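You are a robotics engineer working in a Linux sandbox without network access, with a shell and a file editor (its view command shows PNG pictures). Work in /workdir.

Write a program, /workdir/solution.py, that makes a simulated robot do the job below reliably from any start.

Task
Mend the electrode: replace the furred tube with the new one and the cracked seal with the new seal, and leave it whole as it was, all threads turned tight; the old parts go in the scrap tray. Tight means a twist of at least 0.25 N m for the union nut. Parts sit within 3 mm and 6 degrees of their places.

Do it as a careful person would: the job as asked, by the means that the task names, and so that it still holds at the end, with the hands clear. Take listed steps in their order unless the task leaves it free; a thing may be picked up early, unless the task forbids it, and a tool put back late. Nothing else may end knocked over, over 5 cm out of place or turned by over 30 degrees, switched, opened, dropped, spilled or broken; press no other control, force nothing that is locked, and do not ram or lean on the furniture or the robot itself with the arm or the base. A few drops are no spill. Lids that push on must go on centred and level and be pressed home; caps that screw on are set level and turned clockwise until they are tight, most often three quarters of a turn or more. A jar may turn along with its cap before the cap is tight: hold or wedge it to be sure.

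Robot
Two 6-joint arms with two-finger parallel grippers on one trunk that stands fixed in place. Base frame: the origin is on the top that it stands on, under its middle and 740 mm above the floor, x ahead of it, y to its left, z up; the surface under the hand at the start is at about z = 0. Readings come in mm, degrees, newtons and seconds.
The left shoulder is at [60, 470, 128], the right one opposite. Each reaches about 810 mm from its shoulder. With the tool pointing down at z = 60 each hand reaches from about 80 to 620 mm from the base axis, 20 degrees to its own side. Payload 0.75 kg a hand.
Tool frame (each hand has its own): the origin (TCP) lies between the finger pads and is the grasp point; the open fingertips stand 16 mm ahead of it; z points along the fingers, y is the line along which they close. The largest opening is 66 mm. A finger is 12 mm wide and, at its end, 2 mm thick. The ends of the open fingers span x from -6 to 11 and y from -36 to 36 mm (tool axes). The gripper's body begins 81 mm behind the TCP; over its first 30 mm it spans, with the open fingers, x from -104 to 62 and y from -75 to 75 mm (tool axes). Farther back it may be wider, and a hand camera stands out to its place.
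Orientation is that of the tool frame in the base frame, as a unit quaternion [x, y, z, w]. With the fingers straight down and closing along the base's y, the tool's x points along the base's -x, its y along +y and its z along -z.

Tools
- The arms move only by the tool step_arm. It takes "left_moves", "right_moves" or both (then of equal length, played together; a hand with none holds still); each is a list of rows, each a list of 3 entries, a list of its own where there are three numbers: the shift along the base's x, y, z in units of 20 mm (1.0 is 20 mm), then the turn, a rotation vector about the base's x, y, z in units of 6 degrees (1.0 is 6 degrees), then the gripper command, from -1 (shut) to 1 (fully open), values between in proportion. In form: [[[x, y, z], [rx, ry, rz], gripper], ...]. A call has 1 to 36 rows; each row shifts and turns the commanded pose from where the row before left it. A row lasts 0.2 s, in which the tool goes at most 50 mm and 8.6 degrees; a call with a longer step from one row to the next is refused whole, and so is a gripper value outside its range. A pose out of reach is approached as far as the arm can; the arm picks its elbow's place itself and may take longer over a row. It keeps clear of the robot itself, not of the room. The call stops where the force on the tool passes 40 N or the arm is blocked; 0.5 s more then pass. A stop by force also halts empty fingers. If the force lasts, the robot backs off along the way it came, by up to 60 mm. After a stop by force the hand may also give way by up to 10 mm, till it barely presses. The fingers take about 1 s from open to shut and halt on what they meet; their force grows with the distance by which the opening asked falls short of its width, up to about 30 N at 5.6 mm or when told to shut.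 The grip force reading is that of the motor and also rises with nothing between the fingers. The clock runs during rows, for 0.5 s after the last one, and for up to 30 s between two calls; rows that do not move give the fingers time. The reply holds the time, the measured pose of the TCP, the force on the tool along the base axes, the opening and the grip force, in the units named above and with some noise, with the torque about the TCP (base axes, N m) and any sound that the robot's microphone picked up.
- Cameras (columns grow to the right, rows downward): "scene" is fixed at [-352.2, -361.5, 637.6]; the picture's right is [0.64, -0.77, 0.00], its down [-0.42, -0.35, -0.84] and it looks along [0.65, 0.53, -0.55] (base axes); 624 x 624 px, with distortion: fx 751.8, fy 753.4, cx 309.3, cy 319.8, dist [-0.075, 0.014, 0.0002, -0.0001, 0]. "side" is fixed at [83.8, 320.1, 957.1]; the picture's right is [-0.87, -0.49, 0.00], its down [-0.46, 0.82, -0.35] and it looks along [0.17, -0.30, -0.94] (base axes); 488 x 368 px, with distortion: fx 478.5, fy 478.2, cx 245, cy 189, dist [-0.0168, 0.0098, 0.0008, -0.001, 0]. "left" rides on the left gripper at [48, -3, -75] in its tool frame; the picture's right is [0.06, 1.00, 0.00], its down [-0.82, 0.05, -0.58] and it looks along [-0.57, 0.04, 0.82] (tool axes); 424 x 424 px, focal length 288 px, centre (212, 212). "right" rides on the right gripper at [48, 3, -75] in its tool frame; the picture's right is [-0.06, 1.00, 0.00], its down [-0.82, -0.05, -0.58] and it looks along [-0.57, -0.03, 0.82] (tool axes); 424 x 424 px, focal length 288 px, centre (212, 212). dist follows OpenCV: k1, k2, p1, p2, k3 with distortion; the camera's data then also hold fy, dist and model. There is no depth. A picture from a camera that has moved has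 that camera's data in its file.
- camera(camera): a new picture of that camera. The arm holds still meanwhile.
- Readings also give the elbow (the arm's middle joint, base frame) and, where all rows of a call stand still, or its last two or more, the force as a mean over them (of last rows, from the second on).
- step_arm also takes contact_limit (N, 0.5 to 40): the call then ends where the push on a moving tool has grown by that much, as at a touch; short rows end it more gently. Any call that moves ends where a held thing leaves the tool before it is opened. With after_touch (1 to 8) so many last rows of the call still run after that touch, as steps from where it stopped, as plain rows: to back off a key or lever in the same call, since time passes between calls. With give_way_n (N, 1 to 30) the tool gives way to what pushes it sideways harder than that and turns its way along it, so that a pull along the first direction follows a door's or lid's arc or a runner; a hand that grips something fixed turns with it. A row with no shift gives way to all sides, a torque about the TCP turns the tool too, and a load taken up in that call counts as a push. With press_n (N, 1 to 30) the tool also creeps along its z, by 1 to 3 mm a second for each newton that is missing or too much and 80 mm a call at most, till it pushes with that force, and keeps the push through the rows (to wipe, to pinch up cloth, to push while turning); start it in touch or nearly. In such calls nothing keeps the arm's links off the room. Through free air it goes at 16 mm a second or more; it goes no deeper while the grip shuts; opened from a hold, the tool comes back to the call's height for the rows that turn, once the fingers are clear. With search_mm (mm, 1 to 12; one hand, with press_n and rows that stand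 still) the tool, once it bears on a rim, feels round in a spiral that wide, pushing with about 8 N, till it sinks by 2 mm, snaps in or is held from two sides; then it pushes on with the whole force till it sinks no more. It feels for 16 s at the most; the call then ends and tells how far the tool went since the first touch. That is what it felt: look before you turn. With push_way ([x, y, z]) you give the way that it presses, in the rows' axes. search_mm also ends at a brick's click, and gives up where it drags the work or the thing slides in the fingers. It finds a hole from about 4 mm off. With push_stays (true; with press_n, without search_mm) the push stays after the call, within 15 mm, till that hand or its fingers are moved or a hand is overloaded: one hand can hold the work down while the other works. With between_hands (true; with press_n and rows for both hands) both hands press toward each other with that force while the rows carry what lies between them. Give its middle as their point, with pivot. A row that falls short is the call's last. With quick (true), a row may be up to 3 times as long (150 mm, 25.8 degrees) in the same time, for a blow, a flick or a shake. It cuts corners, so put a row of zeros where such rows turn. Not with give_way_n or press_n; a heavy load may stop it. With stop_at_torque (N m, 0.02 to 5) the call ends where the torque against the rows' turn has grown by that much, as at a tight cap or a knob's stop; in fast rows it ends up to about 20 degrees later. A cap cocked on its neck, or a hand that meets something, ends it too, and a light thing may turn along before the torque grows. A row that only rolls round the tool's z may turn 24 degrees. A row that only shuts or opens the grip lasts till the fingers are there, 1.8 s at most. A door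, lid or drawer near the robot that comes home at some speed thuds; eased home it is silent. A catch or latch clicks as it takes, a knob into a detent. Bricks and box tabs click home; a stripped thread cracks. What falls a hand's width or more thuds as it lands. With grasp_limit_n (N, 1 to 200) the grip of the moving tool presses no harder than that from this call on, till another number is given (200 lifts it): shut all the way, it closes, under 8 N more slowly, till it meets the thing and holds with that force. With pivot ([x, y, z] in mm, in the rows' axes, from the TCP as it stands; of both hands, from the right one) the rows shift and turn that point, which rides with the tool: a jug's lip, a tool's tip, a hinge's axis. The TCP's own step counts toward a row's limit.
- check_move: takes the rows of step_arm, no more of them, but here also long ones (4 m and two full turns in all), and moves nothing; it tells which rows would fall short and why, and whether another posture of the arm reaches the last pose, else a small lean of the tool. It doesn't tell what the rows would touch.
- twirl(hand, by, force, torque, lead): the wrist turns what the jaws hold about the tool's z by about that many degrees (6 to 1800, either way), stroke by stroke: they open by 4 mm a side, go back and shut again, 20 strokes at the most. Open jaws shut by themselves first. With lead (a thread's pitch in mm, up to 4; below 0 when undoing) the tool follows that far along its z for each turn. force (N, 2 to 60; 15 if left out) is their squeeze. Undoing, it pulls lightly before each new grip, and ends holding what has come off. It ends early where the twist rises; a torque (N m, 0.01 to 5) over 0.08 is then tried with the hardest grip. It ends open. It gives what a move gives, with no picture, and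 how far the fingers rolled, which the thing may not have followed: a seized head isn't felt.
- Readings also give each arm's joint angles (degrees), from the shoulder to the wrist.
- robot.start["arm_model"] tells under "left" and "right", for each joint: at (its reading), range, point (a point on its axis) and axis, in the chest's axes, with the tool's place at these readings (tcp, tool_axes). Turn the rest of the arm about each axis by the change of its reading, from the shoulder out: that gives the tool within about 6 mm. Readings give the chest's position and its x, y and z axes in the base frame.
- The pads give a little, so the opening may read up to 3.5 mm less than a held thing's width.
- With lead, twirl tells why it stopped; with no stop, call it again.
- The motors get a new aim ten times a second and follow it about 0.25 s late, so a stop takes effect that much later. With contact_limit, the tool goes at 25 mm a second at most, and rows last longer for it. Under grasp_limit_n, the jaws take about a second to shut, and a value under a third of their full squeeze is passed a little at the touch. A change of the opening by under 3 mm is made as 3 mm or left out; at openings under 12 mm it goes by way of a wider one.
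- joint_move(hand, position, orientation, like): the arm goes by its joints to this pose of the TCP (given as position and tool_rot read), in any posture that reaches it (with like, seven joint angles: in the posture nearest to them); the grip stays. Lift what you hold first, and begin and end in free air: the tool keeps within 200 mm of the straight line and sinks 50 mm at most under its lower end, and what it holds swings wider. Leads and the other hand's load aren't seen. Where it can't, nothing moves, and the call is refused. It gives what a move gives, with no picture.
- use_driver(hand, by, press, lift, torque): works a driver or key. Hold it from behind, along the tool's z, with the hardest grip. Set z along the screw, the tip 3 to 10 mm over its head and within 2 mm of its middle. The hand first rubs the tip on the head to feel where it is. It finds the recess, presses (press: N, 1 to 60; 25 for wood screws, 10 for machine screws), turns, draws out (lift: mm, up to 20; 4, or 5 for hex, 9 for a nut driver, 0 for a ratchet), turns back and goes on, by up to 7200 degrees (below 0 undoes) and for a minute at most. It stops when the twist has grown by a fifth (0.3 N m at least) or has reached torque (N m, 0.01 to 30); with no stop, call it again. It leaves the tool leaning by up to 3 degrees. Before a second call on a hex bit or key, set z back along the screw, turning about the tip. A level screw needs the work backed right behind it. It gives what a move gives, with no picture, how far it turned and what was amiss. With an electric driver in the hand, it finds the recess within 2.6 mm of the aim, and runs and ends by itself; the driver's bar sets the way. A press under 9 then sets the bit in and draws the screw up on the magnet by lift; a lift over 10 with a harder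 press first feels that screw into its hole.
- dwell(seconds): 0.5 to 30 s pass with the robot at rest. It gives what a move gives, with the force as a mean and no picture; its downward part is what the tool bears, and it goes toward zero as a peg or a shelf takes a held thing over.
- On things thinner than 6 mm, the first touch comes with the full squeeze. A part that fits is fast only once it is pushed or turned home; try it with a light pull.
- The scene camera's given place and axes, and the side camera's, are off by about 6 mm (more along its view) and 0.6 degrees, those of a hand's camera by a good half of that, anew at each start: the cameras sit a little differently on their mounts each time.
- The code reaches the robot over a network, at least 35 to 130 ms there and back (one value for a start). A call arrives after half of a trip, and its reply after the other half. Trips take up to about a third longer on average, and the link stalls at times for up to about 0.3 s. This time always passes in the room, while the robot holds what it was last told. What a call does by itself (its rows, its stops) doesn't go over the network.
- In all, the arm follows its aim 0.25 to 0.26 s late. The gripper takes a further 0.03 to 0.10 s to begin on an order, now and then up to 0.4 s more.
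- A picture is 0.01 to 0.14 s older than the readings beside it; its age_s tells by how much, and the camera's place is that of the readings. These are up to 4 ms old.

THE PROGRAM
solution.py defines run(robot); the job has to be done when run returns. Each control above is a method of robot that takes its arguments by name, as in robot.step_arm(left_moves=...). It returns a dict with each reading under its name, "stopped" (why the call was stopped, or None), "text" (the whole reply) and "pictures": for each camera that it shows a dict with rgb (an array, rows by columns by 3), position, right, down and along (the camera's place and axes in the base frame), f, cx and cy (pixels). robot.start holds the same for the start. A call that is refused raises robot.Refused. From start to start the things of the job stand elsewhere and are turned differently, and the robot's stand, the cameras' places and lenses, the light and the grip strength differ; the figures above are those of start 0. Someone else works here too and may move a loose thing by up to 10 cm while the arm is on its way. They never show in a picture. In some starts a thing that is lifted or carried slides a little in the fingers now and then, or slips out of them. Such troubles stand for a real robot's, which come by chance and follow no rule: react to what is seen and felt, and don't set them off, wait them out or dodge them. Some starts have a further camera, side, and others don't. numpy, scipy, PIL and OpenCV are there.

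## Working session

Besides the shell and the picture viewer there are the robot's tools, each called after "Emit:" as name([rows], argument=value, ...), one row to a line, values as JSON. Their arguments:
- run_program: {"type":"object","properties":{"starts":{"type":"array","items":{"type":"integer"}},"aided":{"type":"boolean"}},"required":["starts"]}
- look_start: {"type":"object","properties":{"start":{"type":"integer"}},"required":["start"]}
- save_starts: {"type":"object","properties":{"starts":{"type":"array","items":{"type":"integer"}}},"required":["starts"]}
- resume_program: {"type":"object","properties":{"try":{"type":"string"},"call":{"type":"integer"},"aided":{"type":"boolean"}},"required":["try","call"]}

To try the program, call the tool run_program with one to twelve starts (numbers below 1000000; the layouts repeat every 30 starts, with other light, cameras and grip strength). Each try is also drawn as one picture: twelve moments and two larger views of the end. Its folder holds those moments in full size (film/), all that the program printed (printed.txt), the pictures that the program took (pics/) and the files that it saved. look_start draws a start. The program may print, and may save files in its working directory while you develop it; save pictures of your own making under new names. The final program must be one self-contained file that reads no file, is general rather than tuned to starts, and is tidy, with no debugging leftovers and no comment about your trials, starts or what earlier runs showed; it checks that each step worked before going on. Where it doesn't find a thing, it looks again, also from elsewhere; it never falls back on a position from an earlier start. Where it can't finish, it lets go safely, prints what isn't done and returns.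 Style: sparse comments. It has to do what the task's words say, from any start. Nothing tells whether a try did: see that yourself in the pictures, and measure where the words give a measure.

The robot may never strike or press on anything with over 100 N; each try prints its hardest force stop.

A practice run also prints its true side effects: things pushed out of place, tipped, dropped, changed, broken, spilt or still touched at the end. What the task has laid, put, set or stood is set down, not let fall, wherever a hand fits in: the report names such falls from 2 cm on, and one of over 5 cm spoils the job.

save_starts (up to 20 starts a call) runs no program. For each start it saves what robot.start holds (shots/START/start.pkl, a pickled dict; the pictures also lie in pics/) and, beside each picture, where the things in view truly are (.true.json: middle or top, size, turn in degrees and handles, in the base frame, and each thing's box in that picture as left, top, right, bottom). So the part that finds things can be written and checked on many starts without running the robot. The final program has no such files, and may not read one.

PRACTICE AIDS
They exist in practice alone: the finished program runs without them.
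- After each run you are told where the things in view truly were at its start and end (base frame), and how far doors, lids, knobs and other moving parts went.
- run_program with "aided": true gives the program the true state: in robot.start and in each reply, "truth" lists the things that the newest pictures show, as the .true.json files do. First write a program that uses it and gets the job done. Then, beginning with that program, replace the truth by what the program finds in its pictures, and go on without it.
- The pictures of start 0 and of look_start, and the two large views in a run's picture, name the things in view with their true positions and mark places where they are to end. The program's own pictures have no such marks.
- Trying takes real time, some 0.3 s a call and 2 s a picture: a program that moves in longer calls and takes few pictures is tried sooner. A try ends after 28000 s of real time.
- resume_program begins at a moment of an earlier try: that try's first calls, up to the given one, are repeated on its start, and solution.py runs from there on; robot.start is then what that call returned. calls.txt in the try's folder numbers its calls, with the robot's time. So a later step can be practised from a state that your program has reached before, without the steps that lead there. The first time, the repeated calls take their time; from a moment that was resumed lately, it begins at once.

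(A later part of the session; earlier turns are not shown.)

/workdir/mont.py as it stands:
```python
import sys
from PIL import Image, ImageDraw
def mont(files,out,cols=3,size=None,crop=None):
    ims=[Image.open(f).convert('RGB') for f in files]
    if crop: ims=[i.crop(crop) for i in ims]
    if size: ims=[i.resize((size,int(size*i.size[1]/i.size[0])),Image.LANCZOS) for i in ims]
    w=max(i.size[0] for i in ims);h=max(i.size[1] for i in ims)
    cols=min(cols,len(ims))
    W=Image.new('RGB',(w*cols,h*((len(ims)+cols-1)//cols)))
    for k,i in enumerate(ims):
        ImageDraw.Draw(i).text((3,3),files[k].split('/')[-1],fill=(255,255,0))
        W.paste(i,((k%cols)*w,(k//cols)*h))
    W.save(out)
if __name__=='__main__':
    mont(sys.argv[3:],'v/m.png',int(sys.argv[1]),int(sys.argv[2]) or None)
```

Emit:
run_program(starts=[435,436,437,438,439,440,441,442,443])

```text
start 435: the program ran to its end; ended at 453 s after 332 calls; force stops 0; side effects: none; picture: runs/050_start435/film.png
truly, at the start (base frame, mm): new tube middle [240.0, -62.0, 49.0], turned -90.0 degrees; new seal middle [240.0, -112.0, 17.0], turned -90.0 degrees; electrode shank middle [260.0, 100.0, 113.0], turned -90.0 degrees; spatter guard middle [260.0, 100.0, 122.0], turned -90.0 degrees; union nut middle [260.0, 100.0, 91.0], turned -90.0 degrees; electrode tip middle [260.0, 100.0, 162.0], turned -90.0 degrees; scrap tray top [370.0, -100.0, 4.0], turned -90.0 degrees; electrode holder middle [260.0, 100.0, 43.0], turned -90.0 degrees; leaflet middle [504.0, 216.0, 133.0], turned -96.0 degrees; scrap tray middle [370.0, -100.0, 13.0], turned -90.0 degrees
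truly, at the end (base frame, mm): new tube middle [261.0, 100.0, 83.0], turned -77.0 degrees; new seal middle [261.0, 100.0, 85.0], turned -65.0 degrees; electrode shank middle [260.0, 100.0, 113.0], turned -91.0 degrees; spatter guard middle [260.0, 100.0, 121.0], turned -133.0 degrees; union nut middle [260.0, 100.0, 90.0], turned -131.0 degrees; electrode tip middle [260.0, 100.0, 162.0], turned -91.0 degrees; furred tube middle [366.0, -91.0, 9.0], turned -158.0 degrees; cracked seal middle [396.0, -61.0, 7.0], turned -44.0 degrees; scrap tray top [374.0, -100.0, 4.0], turned -90.0 degrees; leaflet middle [504.0, 216.0, 133.0], turned -96.0 degrees; electrode holder middle [260.0, 100.0, 43.0], turned -90.0 degrees; scrap tray middle [374.0, -100.0, 13.0], turned -90.0 degrees
The electrode is mended.

start 436: the program ran to its end; ended at 418 s after 330 calls; force stops 0; side effects: none; picture: runs/050_start436/film.png
truly, at the start (base frame, mm): new tube middle [240.0, -112.0, 49.0], turned -90.0 degrees; new seal middle [240.0, -162.0, 17.0], turned -90.0 degrees; electrode shank middle [260.0, 50.0, 113.0], turned -90.0 degrees; spatter guard middle [260.0, 50.0, 122.0], turned -90.0 degrees; union nut middle [260.0, 50.0, 91.0], turned -90.0 degrees; electrode tip middle [260.0, 50.0, 162.0], turned -90.0 degrees; scrap tray top [370.0, -150.0, 4.0], turned -90.0 degrees; electrode holder middle [260.0, 50.0, 43.0], turned -90.0 degrees; scrap tray middle [370.0, -150.0, 13.0], turned -90.0 degrees; leaflet middle [531.0, 202.0, 133.0], turned -77.0 degrees
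truly, at the end (base frame, mm): new tube middle [260.0, 50.0, 83.0], turned -85.0 degrees; new seal middle [260.0, 50.0, 85.0], turned -78.0 degrees; electrode shank middle [260.0, 50.0, 113.0], turned -90.0 degrees; spatter guard middle [260.0, 50.0, 121.0], turned -135.0 degrees; union nut middle [260.0, 50.0, 90.0], turned -133.0 degrees; electrode tip middle [260.0, 50.0, 162.0], turned -90.0 degrees; furred tube middle [359.0, -146.0, 9.0], turned -23.0 degrees; cracked seal middle [393.0, -157.0, 7.0], turned -72.0 degrees; scrap tray top [372.0, -146.0, 4.0], turned -90.0 degrees; leaflet middle [531.0, 202.0, 133.0], turned -77.0 degrees; scrap tray middle [372.0, -146.0, 13.0], turned -90.0 degrees; electrode holder middle [260.0, 50.0, 43.0], turned -90.0 degrees
The electrode is mended.

start 437: the program ran to its end; ended at 412 s after 323 calls; force stops 0; side effects: none; picture: runs/050_start437/film.png
truly, at the start (base frame, mm): new tube middle [290.0, -12.0, 49.0], turned -90.0 degrees; new seal middle [290.0, -62.0, 17.0], turned -90.0 degrees; electrode shank middle [310.0, 150.0, 113.0], turned -90.0 degrees; spatter guard middle [310.0, 150.0, 122.0], turned -90.0 degrees; union nut middle [310.0, 150.0, 91.0], turned -90.0 degrees; electrode tip middle [310.0, 150.0, 162.0], turned -90.0 degrees; scrap tray top [420.0, -50.0, 4.0], turned -90.0 degrees; electrode holder middle [310.0, 150.0, 43.0], turned -90.0 degrees; scrap tray middle [420.0, -50.0, 13.0], turned -90.0 degrees; leaflet middle [645.0, 103.0, 133.0], turned -84.0 degrees
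truly, at the end (base frame, mm): new tube middle [310.0, 150.0, 83.0], turned -77.0 degrees; new seal middle [311.0, 150.0, 85.0], turned -108.0 degrees; electrode shank middle [310.0, 150.0, 113.0], turned -88.0 degrees; spatter guard middle [310.0, 150.0, 121.0], turned -134.0 degrees; union nut middle [310.0, 150.0, 90.0], turned -135.0 degrees; electrode tip middle [310.0, 150.0, 162.0], turned -88.0 degrees; furred tube middle [435.0, -45.0, 9.0], turned -159.0 degrees; cracked seal middle [396.0, -50.0, 7.0], turned -124.0 degrees; scrap tray top [417.0, -52.0, 4.0], turned -90.0 degrees; electrode holder middle [310.0, 150.0, 43.0], turned -91.0 degrees
The electrode is mended.

start 438: the program ran to its end; ended at 471 s after 373 calls; force stops 0; side effects: none; picture: runs/050_start438/film.png
truly, at the start (base frame, mm): new tube middle [240.0, -162.0, 49.0], turned -90.0 degrees; new seal middle [240.0, -212.0, 17.0], turned -90.0 degrees; electrode shank middle [260.0, 0.0, 113.0], turned -90.0 degrees; spatter guard middle [260.0, 0.0, 122.0], turned -90.0 degrees; union nut middle [260.0, 0.0, 91.0], turned -90.0 degrees; electrode tip middle [260.0, 0.0, 162.0], turned -90.0 degrees; scrap tray top [370.0, -200.0, 4.0], turned -90.0 degrees; electrode holder middle [260.0, 0.0, 43.0], turned -90.0 degrees; scrap tray middle [370.0, -200.0, 13.0], turned -90.0 degrees; leaflet middle [606.0, 8.0, 133.0], turned -79.0 degrees
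truly, at the end (base frame, mm): new tube middle [260.0, 0.0, 83.0], turned -85.0 degrees; new seal middle [260.0, 1.0, 85.0], turned -82.0 degrees; electrode shank middle [260.0, 0.0, 113.0], turned -84.0 degrees; spatter guard middle [260.0, 1.0, 121.0], turned -122.0 degrees; union nut middle [260.0, 0.0, 90.0], turned -122.0 degrees; electrode tip middle [260.0, 0.0, 162.0], turned -84.0 degrees; furred tube middle [357.0, -193.0, 8.0], turned -20.0 degrees; cracked seal middle [382.0, -212.0, 7.0], turned -65.0 degrees; scrap tray top [375.0, -197.0, 4.0], turned -91.0 degrees; scrap tray middle [375.0, -197.0, 13.0], turned -91.0 degrees; electrode holder middle [260.0, 0.0, 43.0], turned -90.0 degrees
The head slipped out of the fingers.
The electrode is mended.

start 439: the program ran to its end; ended at 436 s after 330 calls; force stops 0; side effects: none; picture: runs/050_start439/film.png
truly, at the start (base frame, mm): new tube middle [190.0, -62.0, 49.0], turned -90.0 degrees; new seal middle [198.0, -111.0, 17.0], turned -91.0 degrees; electrode shank middle [210.0, 100.0, 113.0], turned -90.0 degrees; spatter guard middle [210.0, 100.0, 122.0], turned -90.0 degrees; union nut middle [210.0, 100.0, 91.0], turned -90.0 degrees; electrode tip middle [210.0, 100.0, 162.0], turned -90.0 degrees; scrap tray top [320.0, -100.0, 4.0], turned -90.0 degrees; leaflet middle [447.0, 255.0, 133.0], turned -86.0 degrees; scrap tray middle [320.0, -100.0, 13.0], turned -90.0 degrees; electrode holder middle [210.0, 100.0, 43.0], turned -90.0 degrees
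truly, at the end (base frame, mm): new tube middle [210.0, 100.0, 83.0], turned -84.0 degrees; new seal middle [210.0, 100.0, 85.0], turned -83.0 degrees; electrode shank middle [210.0, 100.0, 113.0], turned -90.0 degrees; spatter guard middle [210.0, 100.0, 121.0], turned -136.0 degrees; union nut middle [210.0, 100.0, 90.0], turned -136.0 degrees; electrode tip middle [210.0, 100.0, 162.0], turned -90.0 degrees; furred tube middle [307.0, -96.0, 8.0], turned -21.0 degrees; cracked seal middle [332.0, -116.0, 7.0], turned -102.0 degrees; scrap tray top [324.0, -96.0, 4.0], turned -90.0 degrees; leaflet middle [447.0, 255.0, 133.0], turned -86.0 degrees; electrode holder middle [210.0, 100.0, 43.0], turned -91.0 degrees; scrap tray middle [324.0, -96.0, 13.0], turned -90.0 degrees
The electrode is mended.

start 440: the program ran to its end; ended at 444 s after 361 calls; force stops 0; side effects: none; picture: runs/050_start440/film.png
truly, at the start (base frame, mm): new tube middle [140.0, -12.0, 49.0], turned -90.0 degrees; new seal middle [140.0, -62.0, 17.0], turned -90.0 degrees; electrode shank middle [160.0, 150.0, 113.0], turned -90.0 degrees; spatter guard middle [160.0, 150.0, 122.0], turned -90.0 degrees; union nut middle [160.0, 150.0, 91.0], turned -90.0 degrees; electrode tip middle [160.0, 150.0, 162.0], turned -90.0 degrees; scrap tray top [270.0, -50.0, 4.0], turned -90.0 degrees; electrode holder middle [160.0, 150.0, 43.0], turned -90.0 degrees; leaflet middle [502.0, 93.0, 133.0], turned -101.0 degrees
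truly, at the end (base frame, mm): new tube middle [160.0, 150.0, 83.0], turned -92.0 degrees; new seal middle [159.0, 150.0, 85.0], turned -69.0 degrees; electrode shank middle [160.0, 150.0, 113.0], turned -92.0 degrees; spatter guard middle [160.0, 150.0, 121.0], turned 170.0 degrees; union nut middle [160.0, 150.0, 90.0], turned 170.0 degrees; electrode tip middle [160.0, 150.0, 162.0], turned -92.0 degrees; furred tube middle [278.0, -56.0, 8.0], turned 12.0 degrees; cracked seal middle [256.0, -97.0, 7.0], turned -98.0 degrees; scrap tray top [272.0, -56.0, 4.0], turned -90.0 degrees; electrode holder middle [160.0, 150.0, 43.0], turned -91.0 degrees; leaflet middle [502.0, 93.0, 133.0], turned -101.0 degrees; scrap tray middle [272.0, -56.0, 13.0], turned -90.0 degrees
The electrode is mended.

start 441: the program ran to its end; ended at 439 s after 349 calls; force stops 0; side effects: none; picture: runs/050_start441/film.png
truly, at the start (base frame, mm): new tube middle [190.0, -112.0, 49.0], turned -90.0 degrees; new seal middle [196.0, -161.0, 17.0], turned -93.0 degrees; electrode shank middle [210.0, 50.0, 113.0], turned -90.0 degrees; spatter guard middle [210.0, 50.0, 122.0], turned -90.0 degrees; union nut middle [210.0, 50.0, 91.0], turned -90.0 degrees; electrode tip middle [210.0, 50.0, 162.0], turned -90.0 degrees; scrap tray top [320.0, -150.0, 4.0], turned -90.0 degrees; electrode holder middle [210.0, 50.0, 43.0], turned -90.0 degrees; scrap tray middle [320.0, -150.0, 13.0], turned -90.0 degrees; leaflet middle [544.0, 85.0, 133.0], turned -79.0 degrees
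truly, at the end (base frame, mm): new tube middle [210.0, 50.0, 83.0], turned -90.0 degrees; new seal middle [210.0, 50.0, 85.0], turned -87.0 degrees; electrode shank middle [210.0, 50.0, 113.0], turned -89.0 degrees; spatter guard middle [210.0, 50.0, 121.0], turned -149.0 degrees; union nut middle [210.0, 50.0, 90.0], turned -149.0 degrees; electrode tip middle [210.0, 50.0, 162.0], turned -89.0 degrees; furred tube middle [305.0, -159.0, 9.0], turned 155.0 degrees; cracked seal middle [332.0, -187.0, 7.0], turned -76.0 degrees; scrap tray top [321.0, -146.0, 4.0], turned -91.0 degrees; scrap tray middle [321.0, -146.0, 13.0], turned -91.0 degrees; electrode holder middle [210.0, 50.0, 43.0], turned -91.0 degrees; leaflet middle [544.0, 85.0, 133.0], turned -79.0 degrees
The electrode is mended.

start 442: the program ran to its end; ended at 424 s after 331 calls; force stops 0; side effects: none; picture: runs/050_start442/film.png
truly, at the start (base frame, mm): new tube middle [240.0, -62.0, 49.0], turned -90.0 degrees; new seal middle [240.0, -112.0, 17.0], turned -90.0 degrees; electrode shank middle [260.0, 100.0, 113.0], turned -90.0 degrees; spatter guard middle [260.0, 100.0, 122.0], turned -90.0 degrees; union nut middle [260.0, 100.0, 91.0], turned -90.0 degrees; electrode tip middle [260.0, 100.0, 162.0], turned -90.0 degrees; scrap tray top [370.0, -100.0, 4.0], turned -90.0 degrees; electrode holder middle [260.0, 100.0, 43.0], turned -90.0 degrees; scrap tray middle [370.0, -100.0, 13.0], turned -90.0 degrees; leaflet middle [534.0, 219.0, 133.0], turned -104.0 degrees
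truly, at the end (base frame, mm): new tube middle [260.0, 100.0, 83.0], turned -82.0 degrees; new seal middle [260.0, 100.0, 85.0], turned -65.0 degrees; electrode shank middle [261.0, 100.0, 113.0], turned -91.0 degrees; spatter guard middle [260.0, 100.0, 121.0], turned -134.0 degrees; union nut middle [260.0, 100.0, 90.0], turned -134.0 degrees; electrode tip middle [261.0, 100.0, 162.0], turned -91.0 degrees; furred tube middle [352.0, -107.0, 9.0], turned -21.0 degrees; cracked seal middle [379.0, -126.0, 7.0], turned -142.0 degrees; scrap tray top [374.0, -103.0, 4.0], turned -90.0 degrees; electrode holder middle [260.0, 100.0, 43.0], turned -90.0 degrees; leaflet middle [534.0, 219.0, 133.0], turned -104.0 degrees; scrap tray middle [374.0, -103.0, 13.0], turned -90.0 degrees
The electrode is mended.

start 443: the program ran to its end; ended at 422 s after 342 calls; force stops 0; side effects: none; picture: runs/050_start443/film.png
truly, at the start (base frame, mm): new tube middle [140.0, -112.0, 49.0], turned -90.0 degrees; new seal middle [140.0, -162.0, 17.0], turned -90.0 degrees; electrode shank middle [160.0, 50.0, 113.0], turned -90.0 degrees; spatter guard middle [160.0, 50.0, 122.0], turned -90.0 degrees; union nut middle [160.0, 50.0, 91.0], turned -90.0 degrees; electrode tip middle [160.0, 50.0, 162.0], turned -90.0 degrees; scrap tray top [270.0, -150.0, 4.0], turned -90.0 degrees; leaflet middle [391.0, 204.0, 133.0], turned -100.0 degrees; electrode holder middle [160.0, 50.0, 43.0], turned -90.0 degrees; scrap tray middle [270.0, -150.0, 13.0], turned -90.0 degrees
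truly, at the end (base frame, mm): new tube middle [160.0, 50.0, 83.0], turned -88.0 degrees; new seal middle [160.0, 50.0, 85.0], turned -88.0 degrees; electrode shank middle [160.0, 50.0, 113.0], turned -89.0 degrees; spatter guard middle [160.0, 50.0, 121.0], turned -144.0 degrees; union nut middle [160.0, 50.0, 90.0], turned -144.0 degrees; electrode tip middle [160.0, 50.0, 162.0], turned -89.0 degrees; furred tube middle [261.0, -155.0, 9.0], turned -21.0 degrees; cracked seal middle [290.0, -187.0, 7.0], turned -74.0 degrees; scrap tray top [274.0, -145.0, 4.0], turned -90.0 degrees; leaflet middle [391.0, 204.0, 133.0], turned -100.0 degrees; scrap tray middle [274.0, -145.0, 13.0], turned -90.0 degrees; electrode holder middle [160.0, 50.0, 43.0], turned -90.0 degrees
The electrode is mended.
```

```bash
cd /workdir; cmp solution.py runs/050_start438/solution.py && cmp solution.py runs/048_start414/solution.py && echo "tested file is on disk"; ls runs/050_start438/pics | grep png | tr '\n' ' '
```

```text
tested file is on disk
000_left.png 000_right.png 000_scene.png 000_side.png 002_left.png 004_right.png 005_scene.png 006_side.png 008_left.png 012_right.png 015_left.png 019_right.png 022_left.png 026_left.png 030_left.png 034_left.png 037_left.png 039_left.png 084_left.png 089_left.png 092_left.png 095_left.png 114_left.png 118_left.png 120_left.png 129_left.png 134_left.png 136_left.png 146_left.png 156_left.png 161_right.png 163_right.png 165_right.png 176_right.png 180_right.png 191_right.png 194_right.png 197_right.png 205_right.png 209_right.png 218_right.png 220_right.png 223_right.png 225_right.png 236_right.png 238_right.png 240_right.png 242_right.png 246_right.png 261_right.png 264_right.png 266_right.png 274_right.png 276_right.png 277_right.png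 279_right.png 282_right.png 286_right.png 288_right.png 297_right.png 302_left.png 304_left.png 315_left.png 317_left.png 319_left.png 331_left.png 338_left.png 340_left.png 358_left.png 361_left.png 363_left.png 413_left.png 
```

View /workdir/runs/050_start438/film.png

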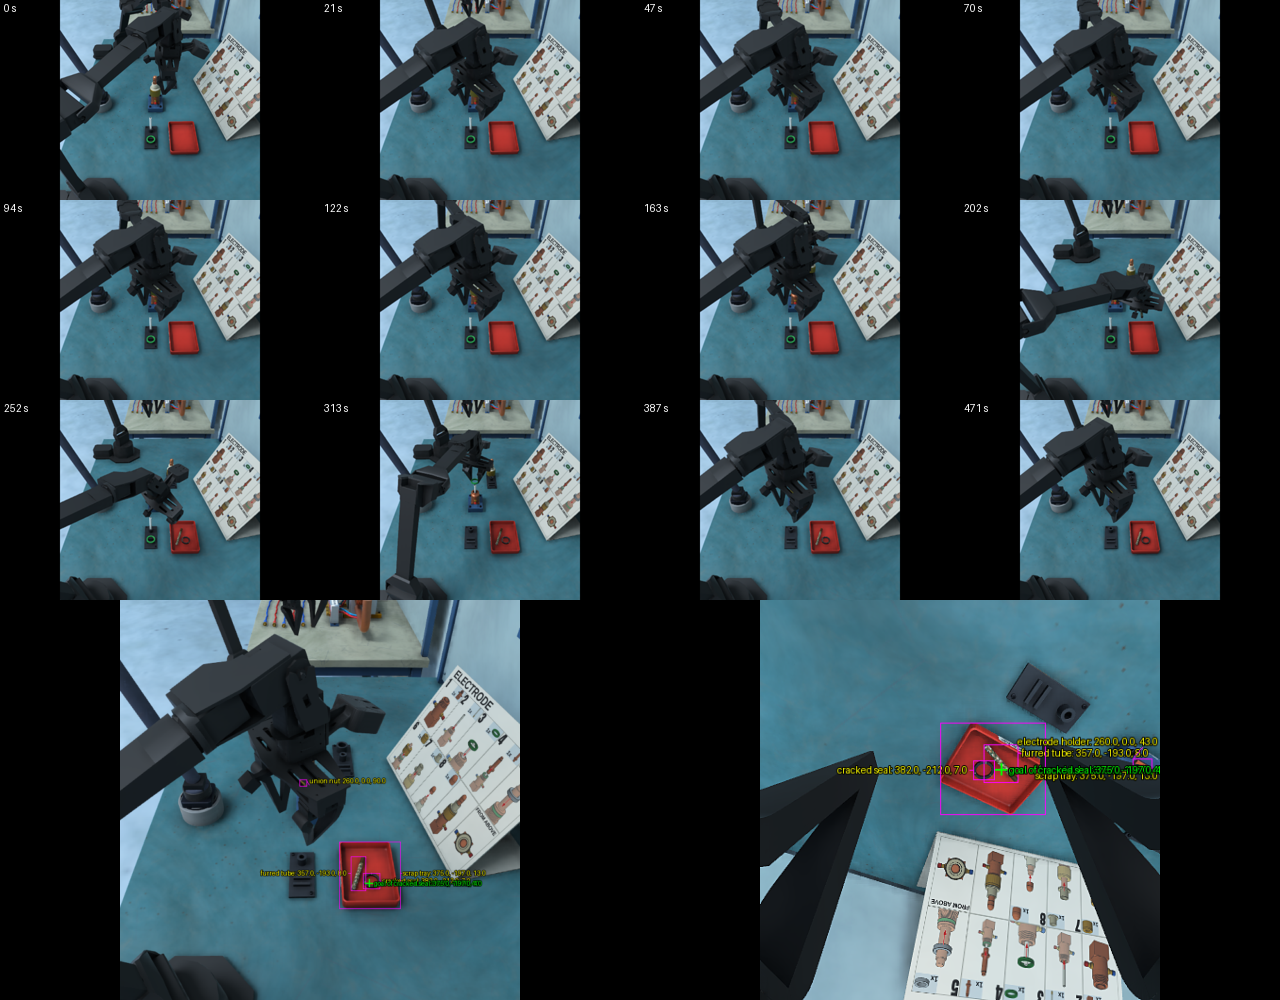

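```bash
cd /workdir; A=runs/050_start438/pics; python mont.py 5 280 $A/095_left.png $A/114_left.png $A/120_left.png $A/129_left.png $A/413_left.png
```

```text
(no output)
```

View /workdir/v/m.png

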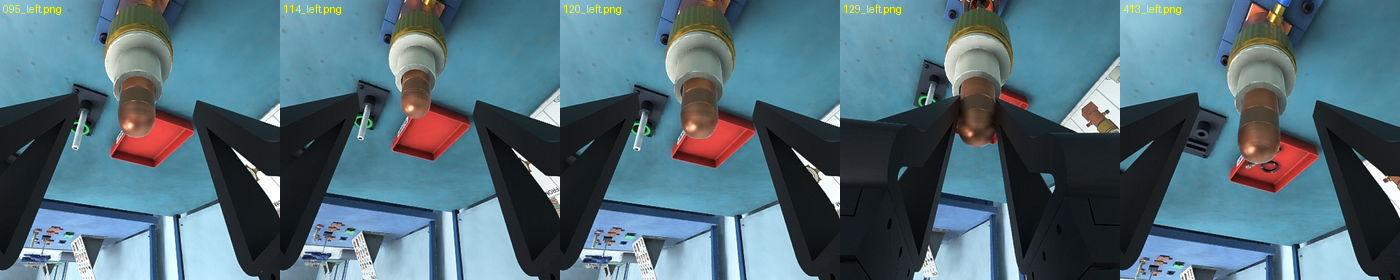

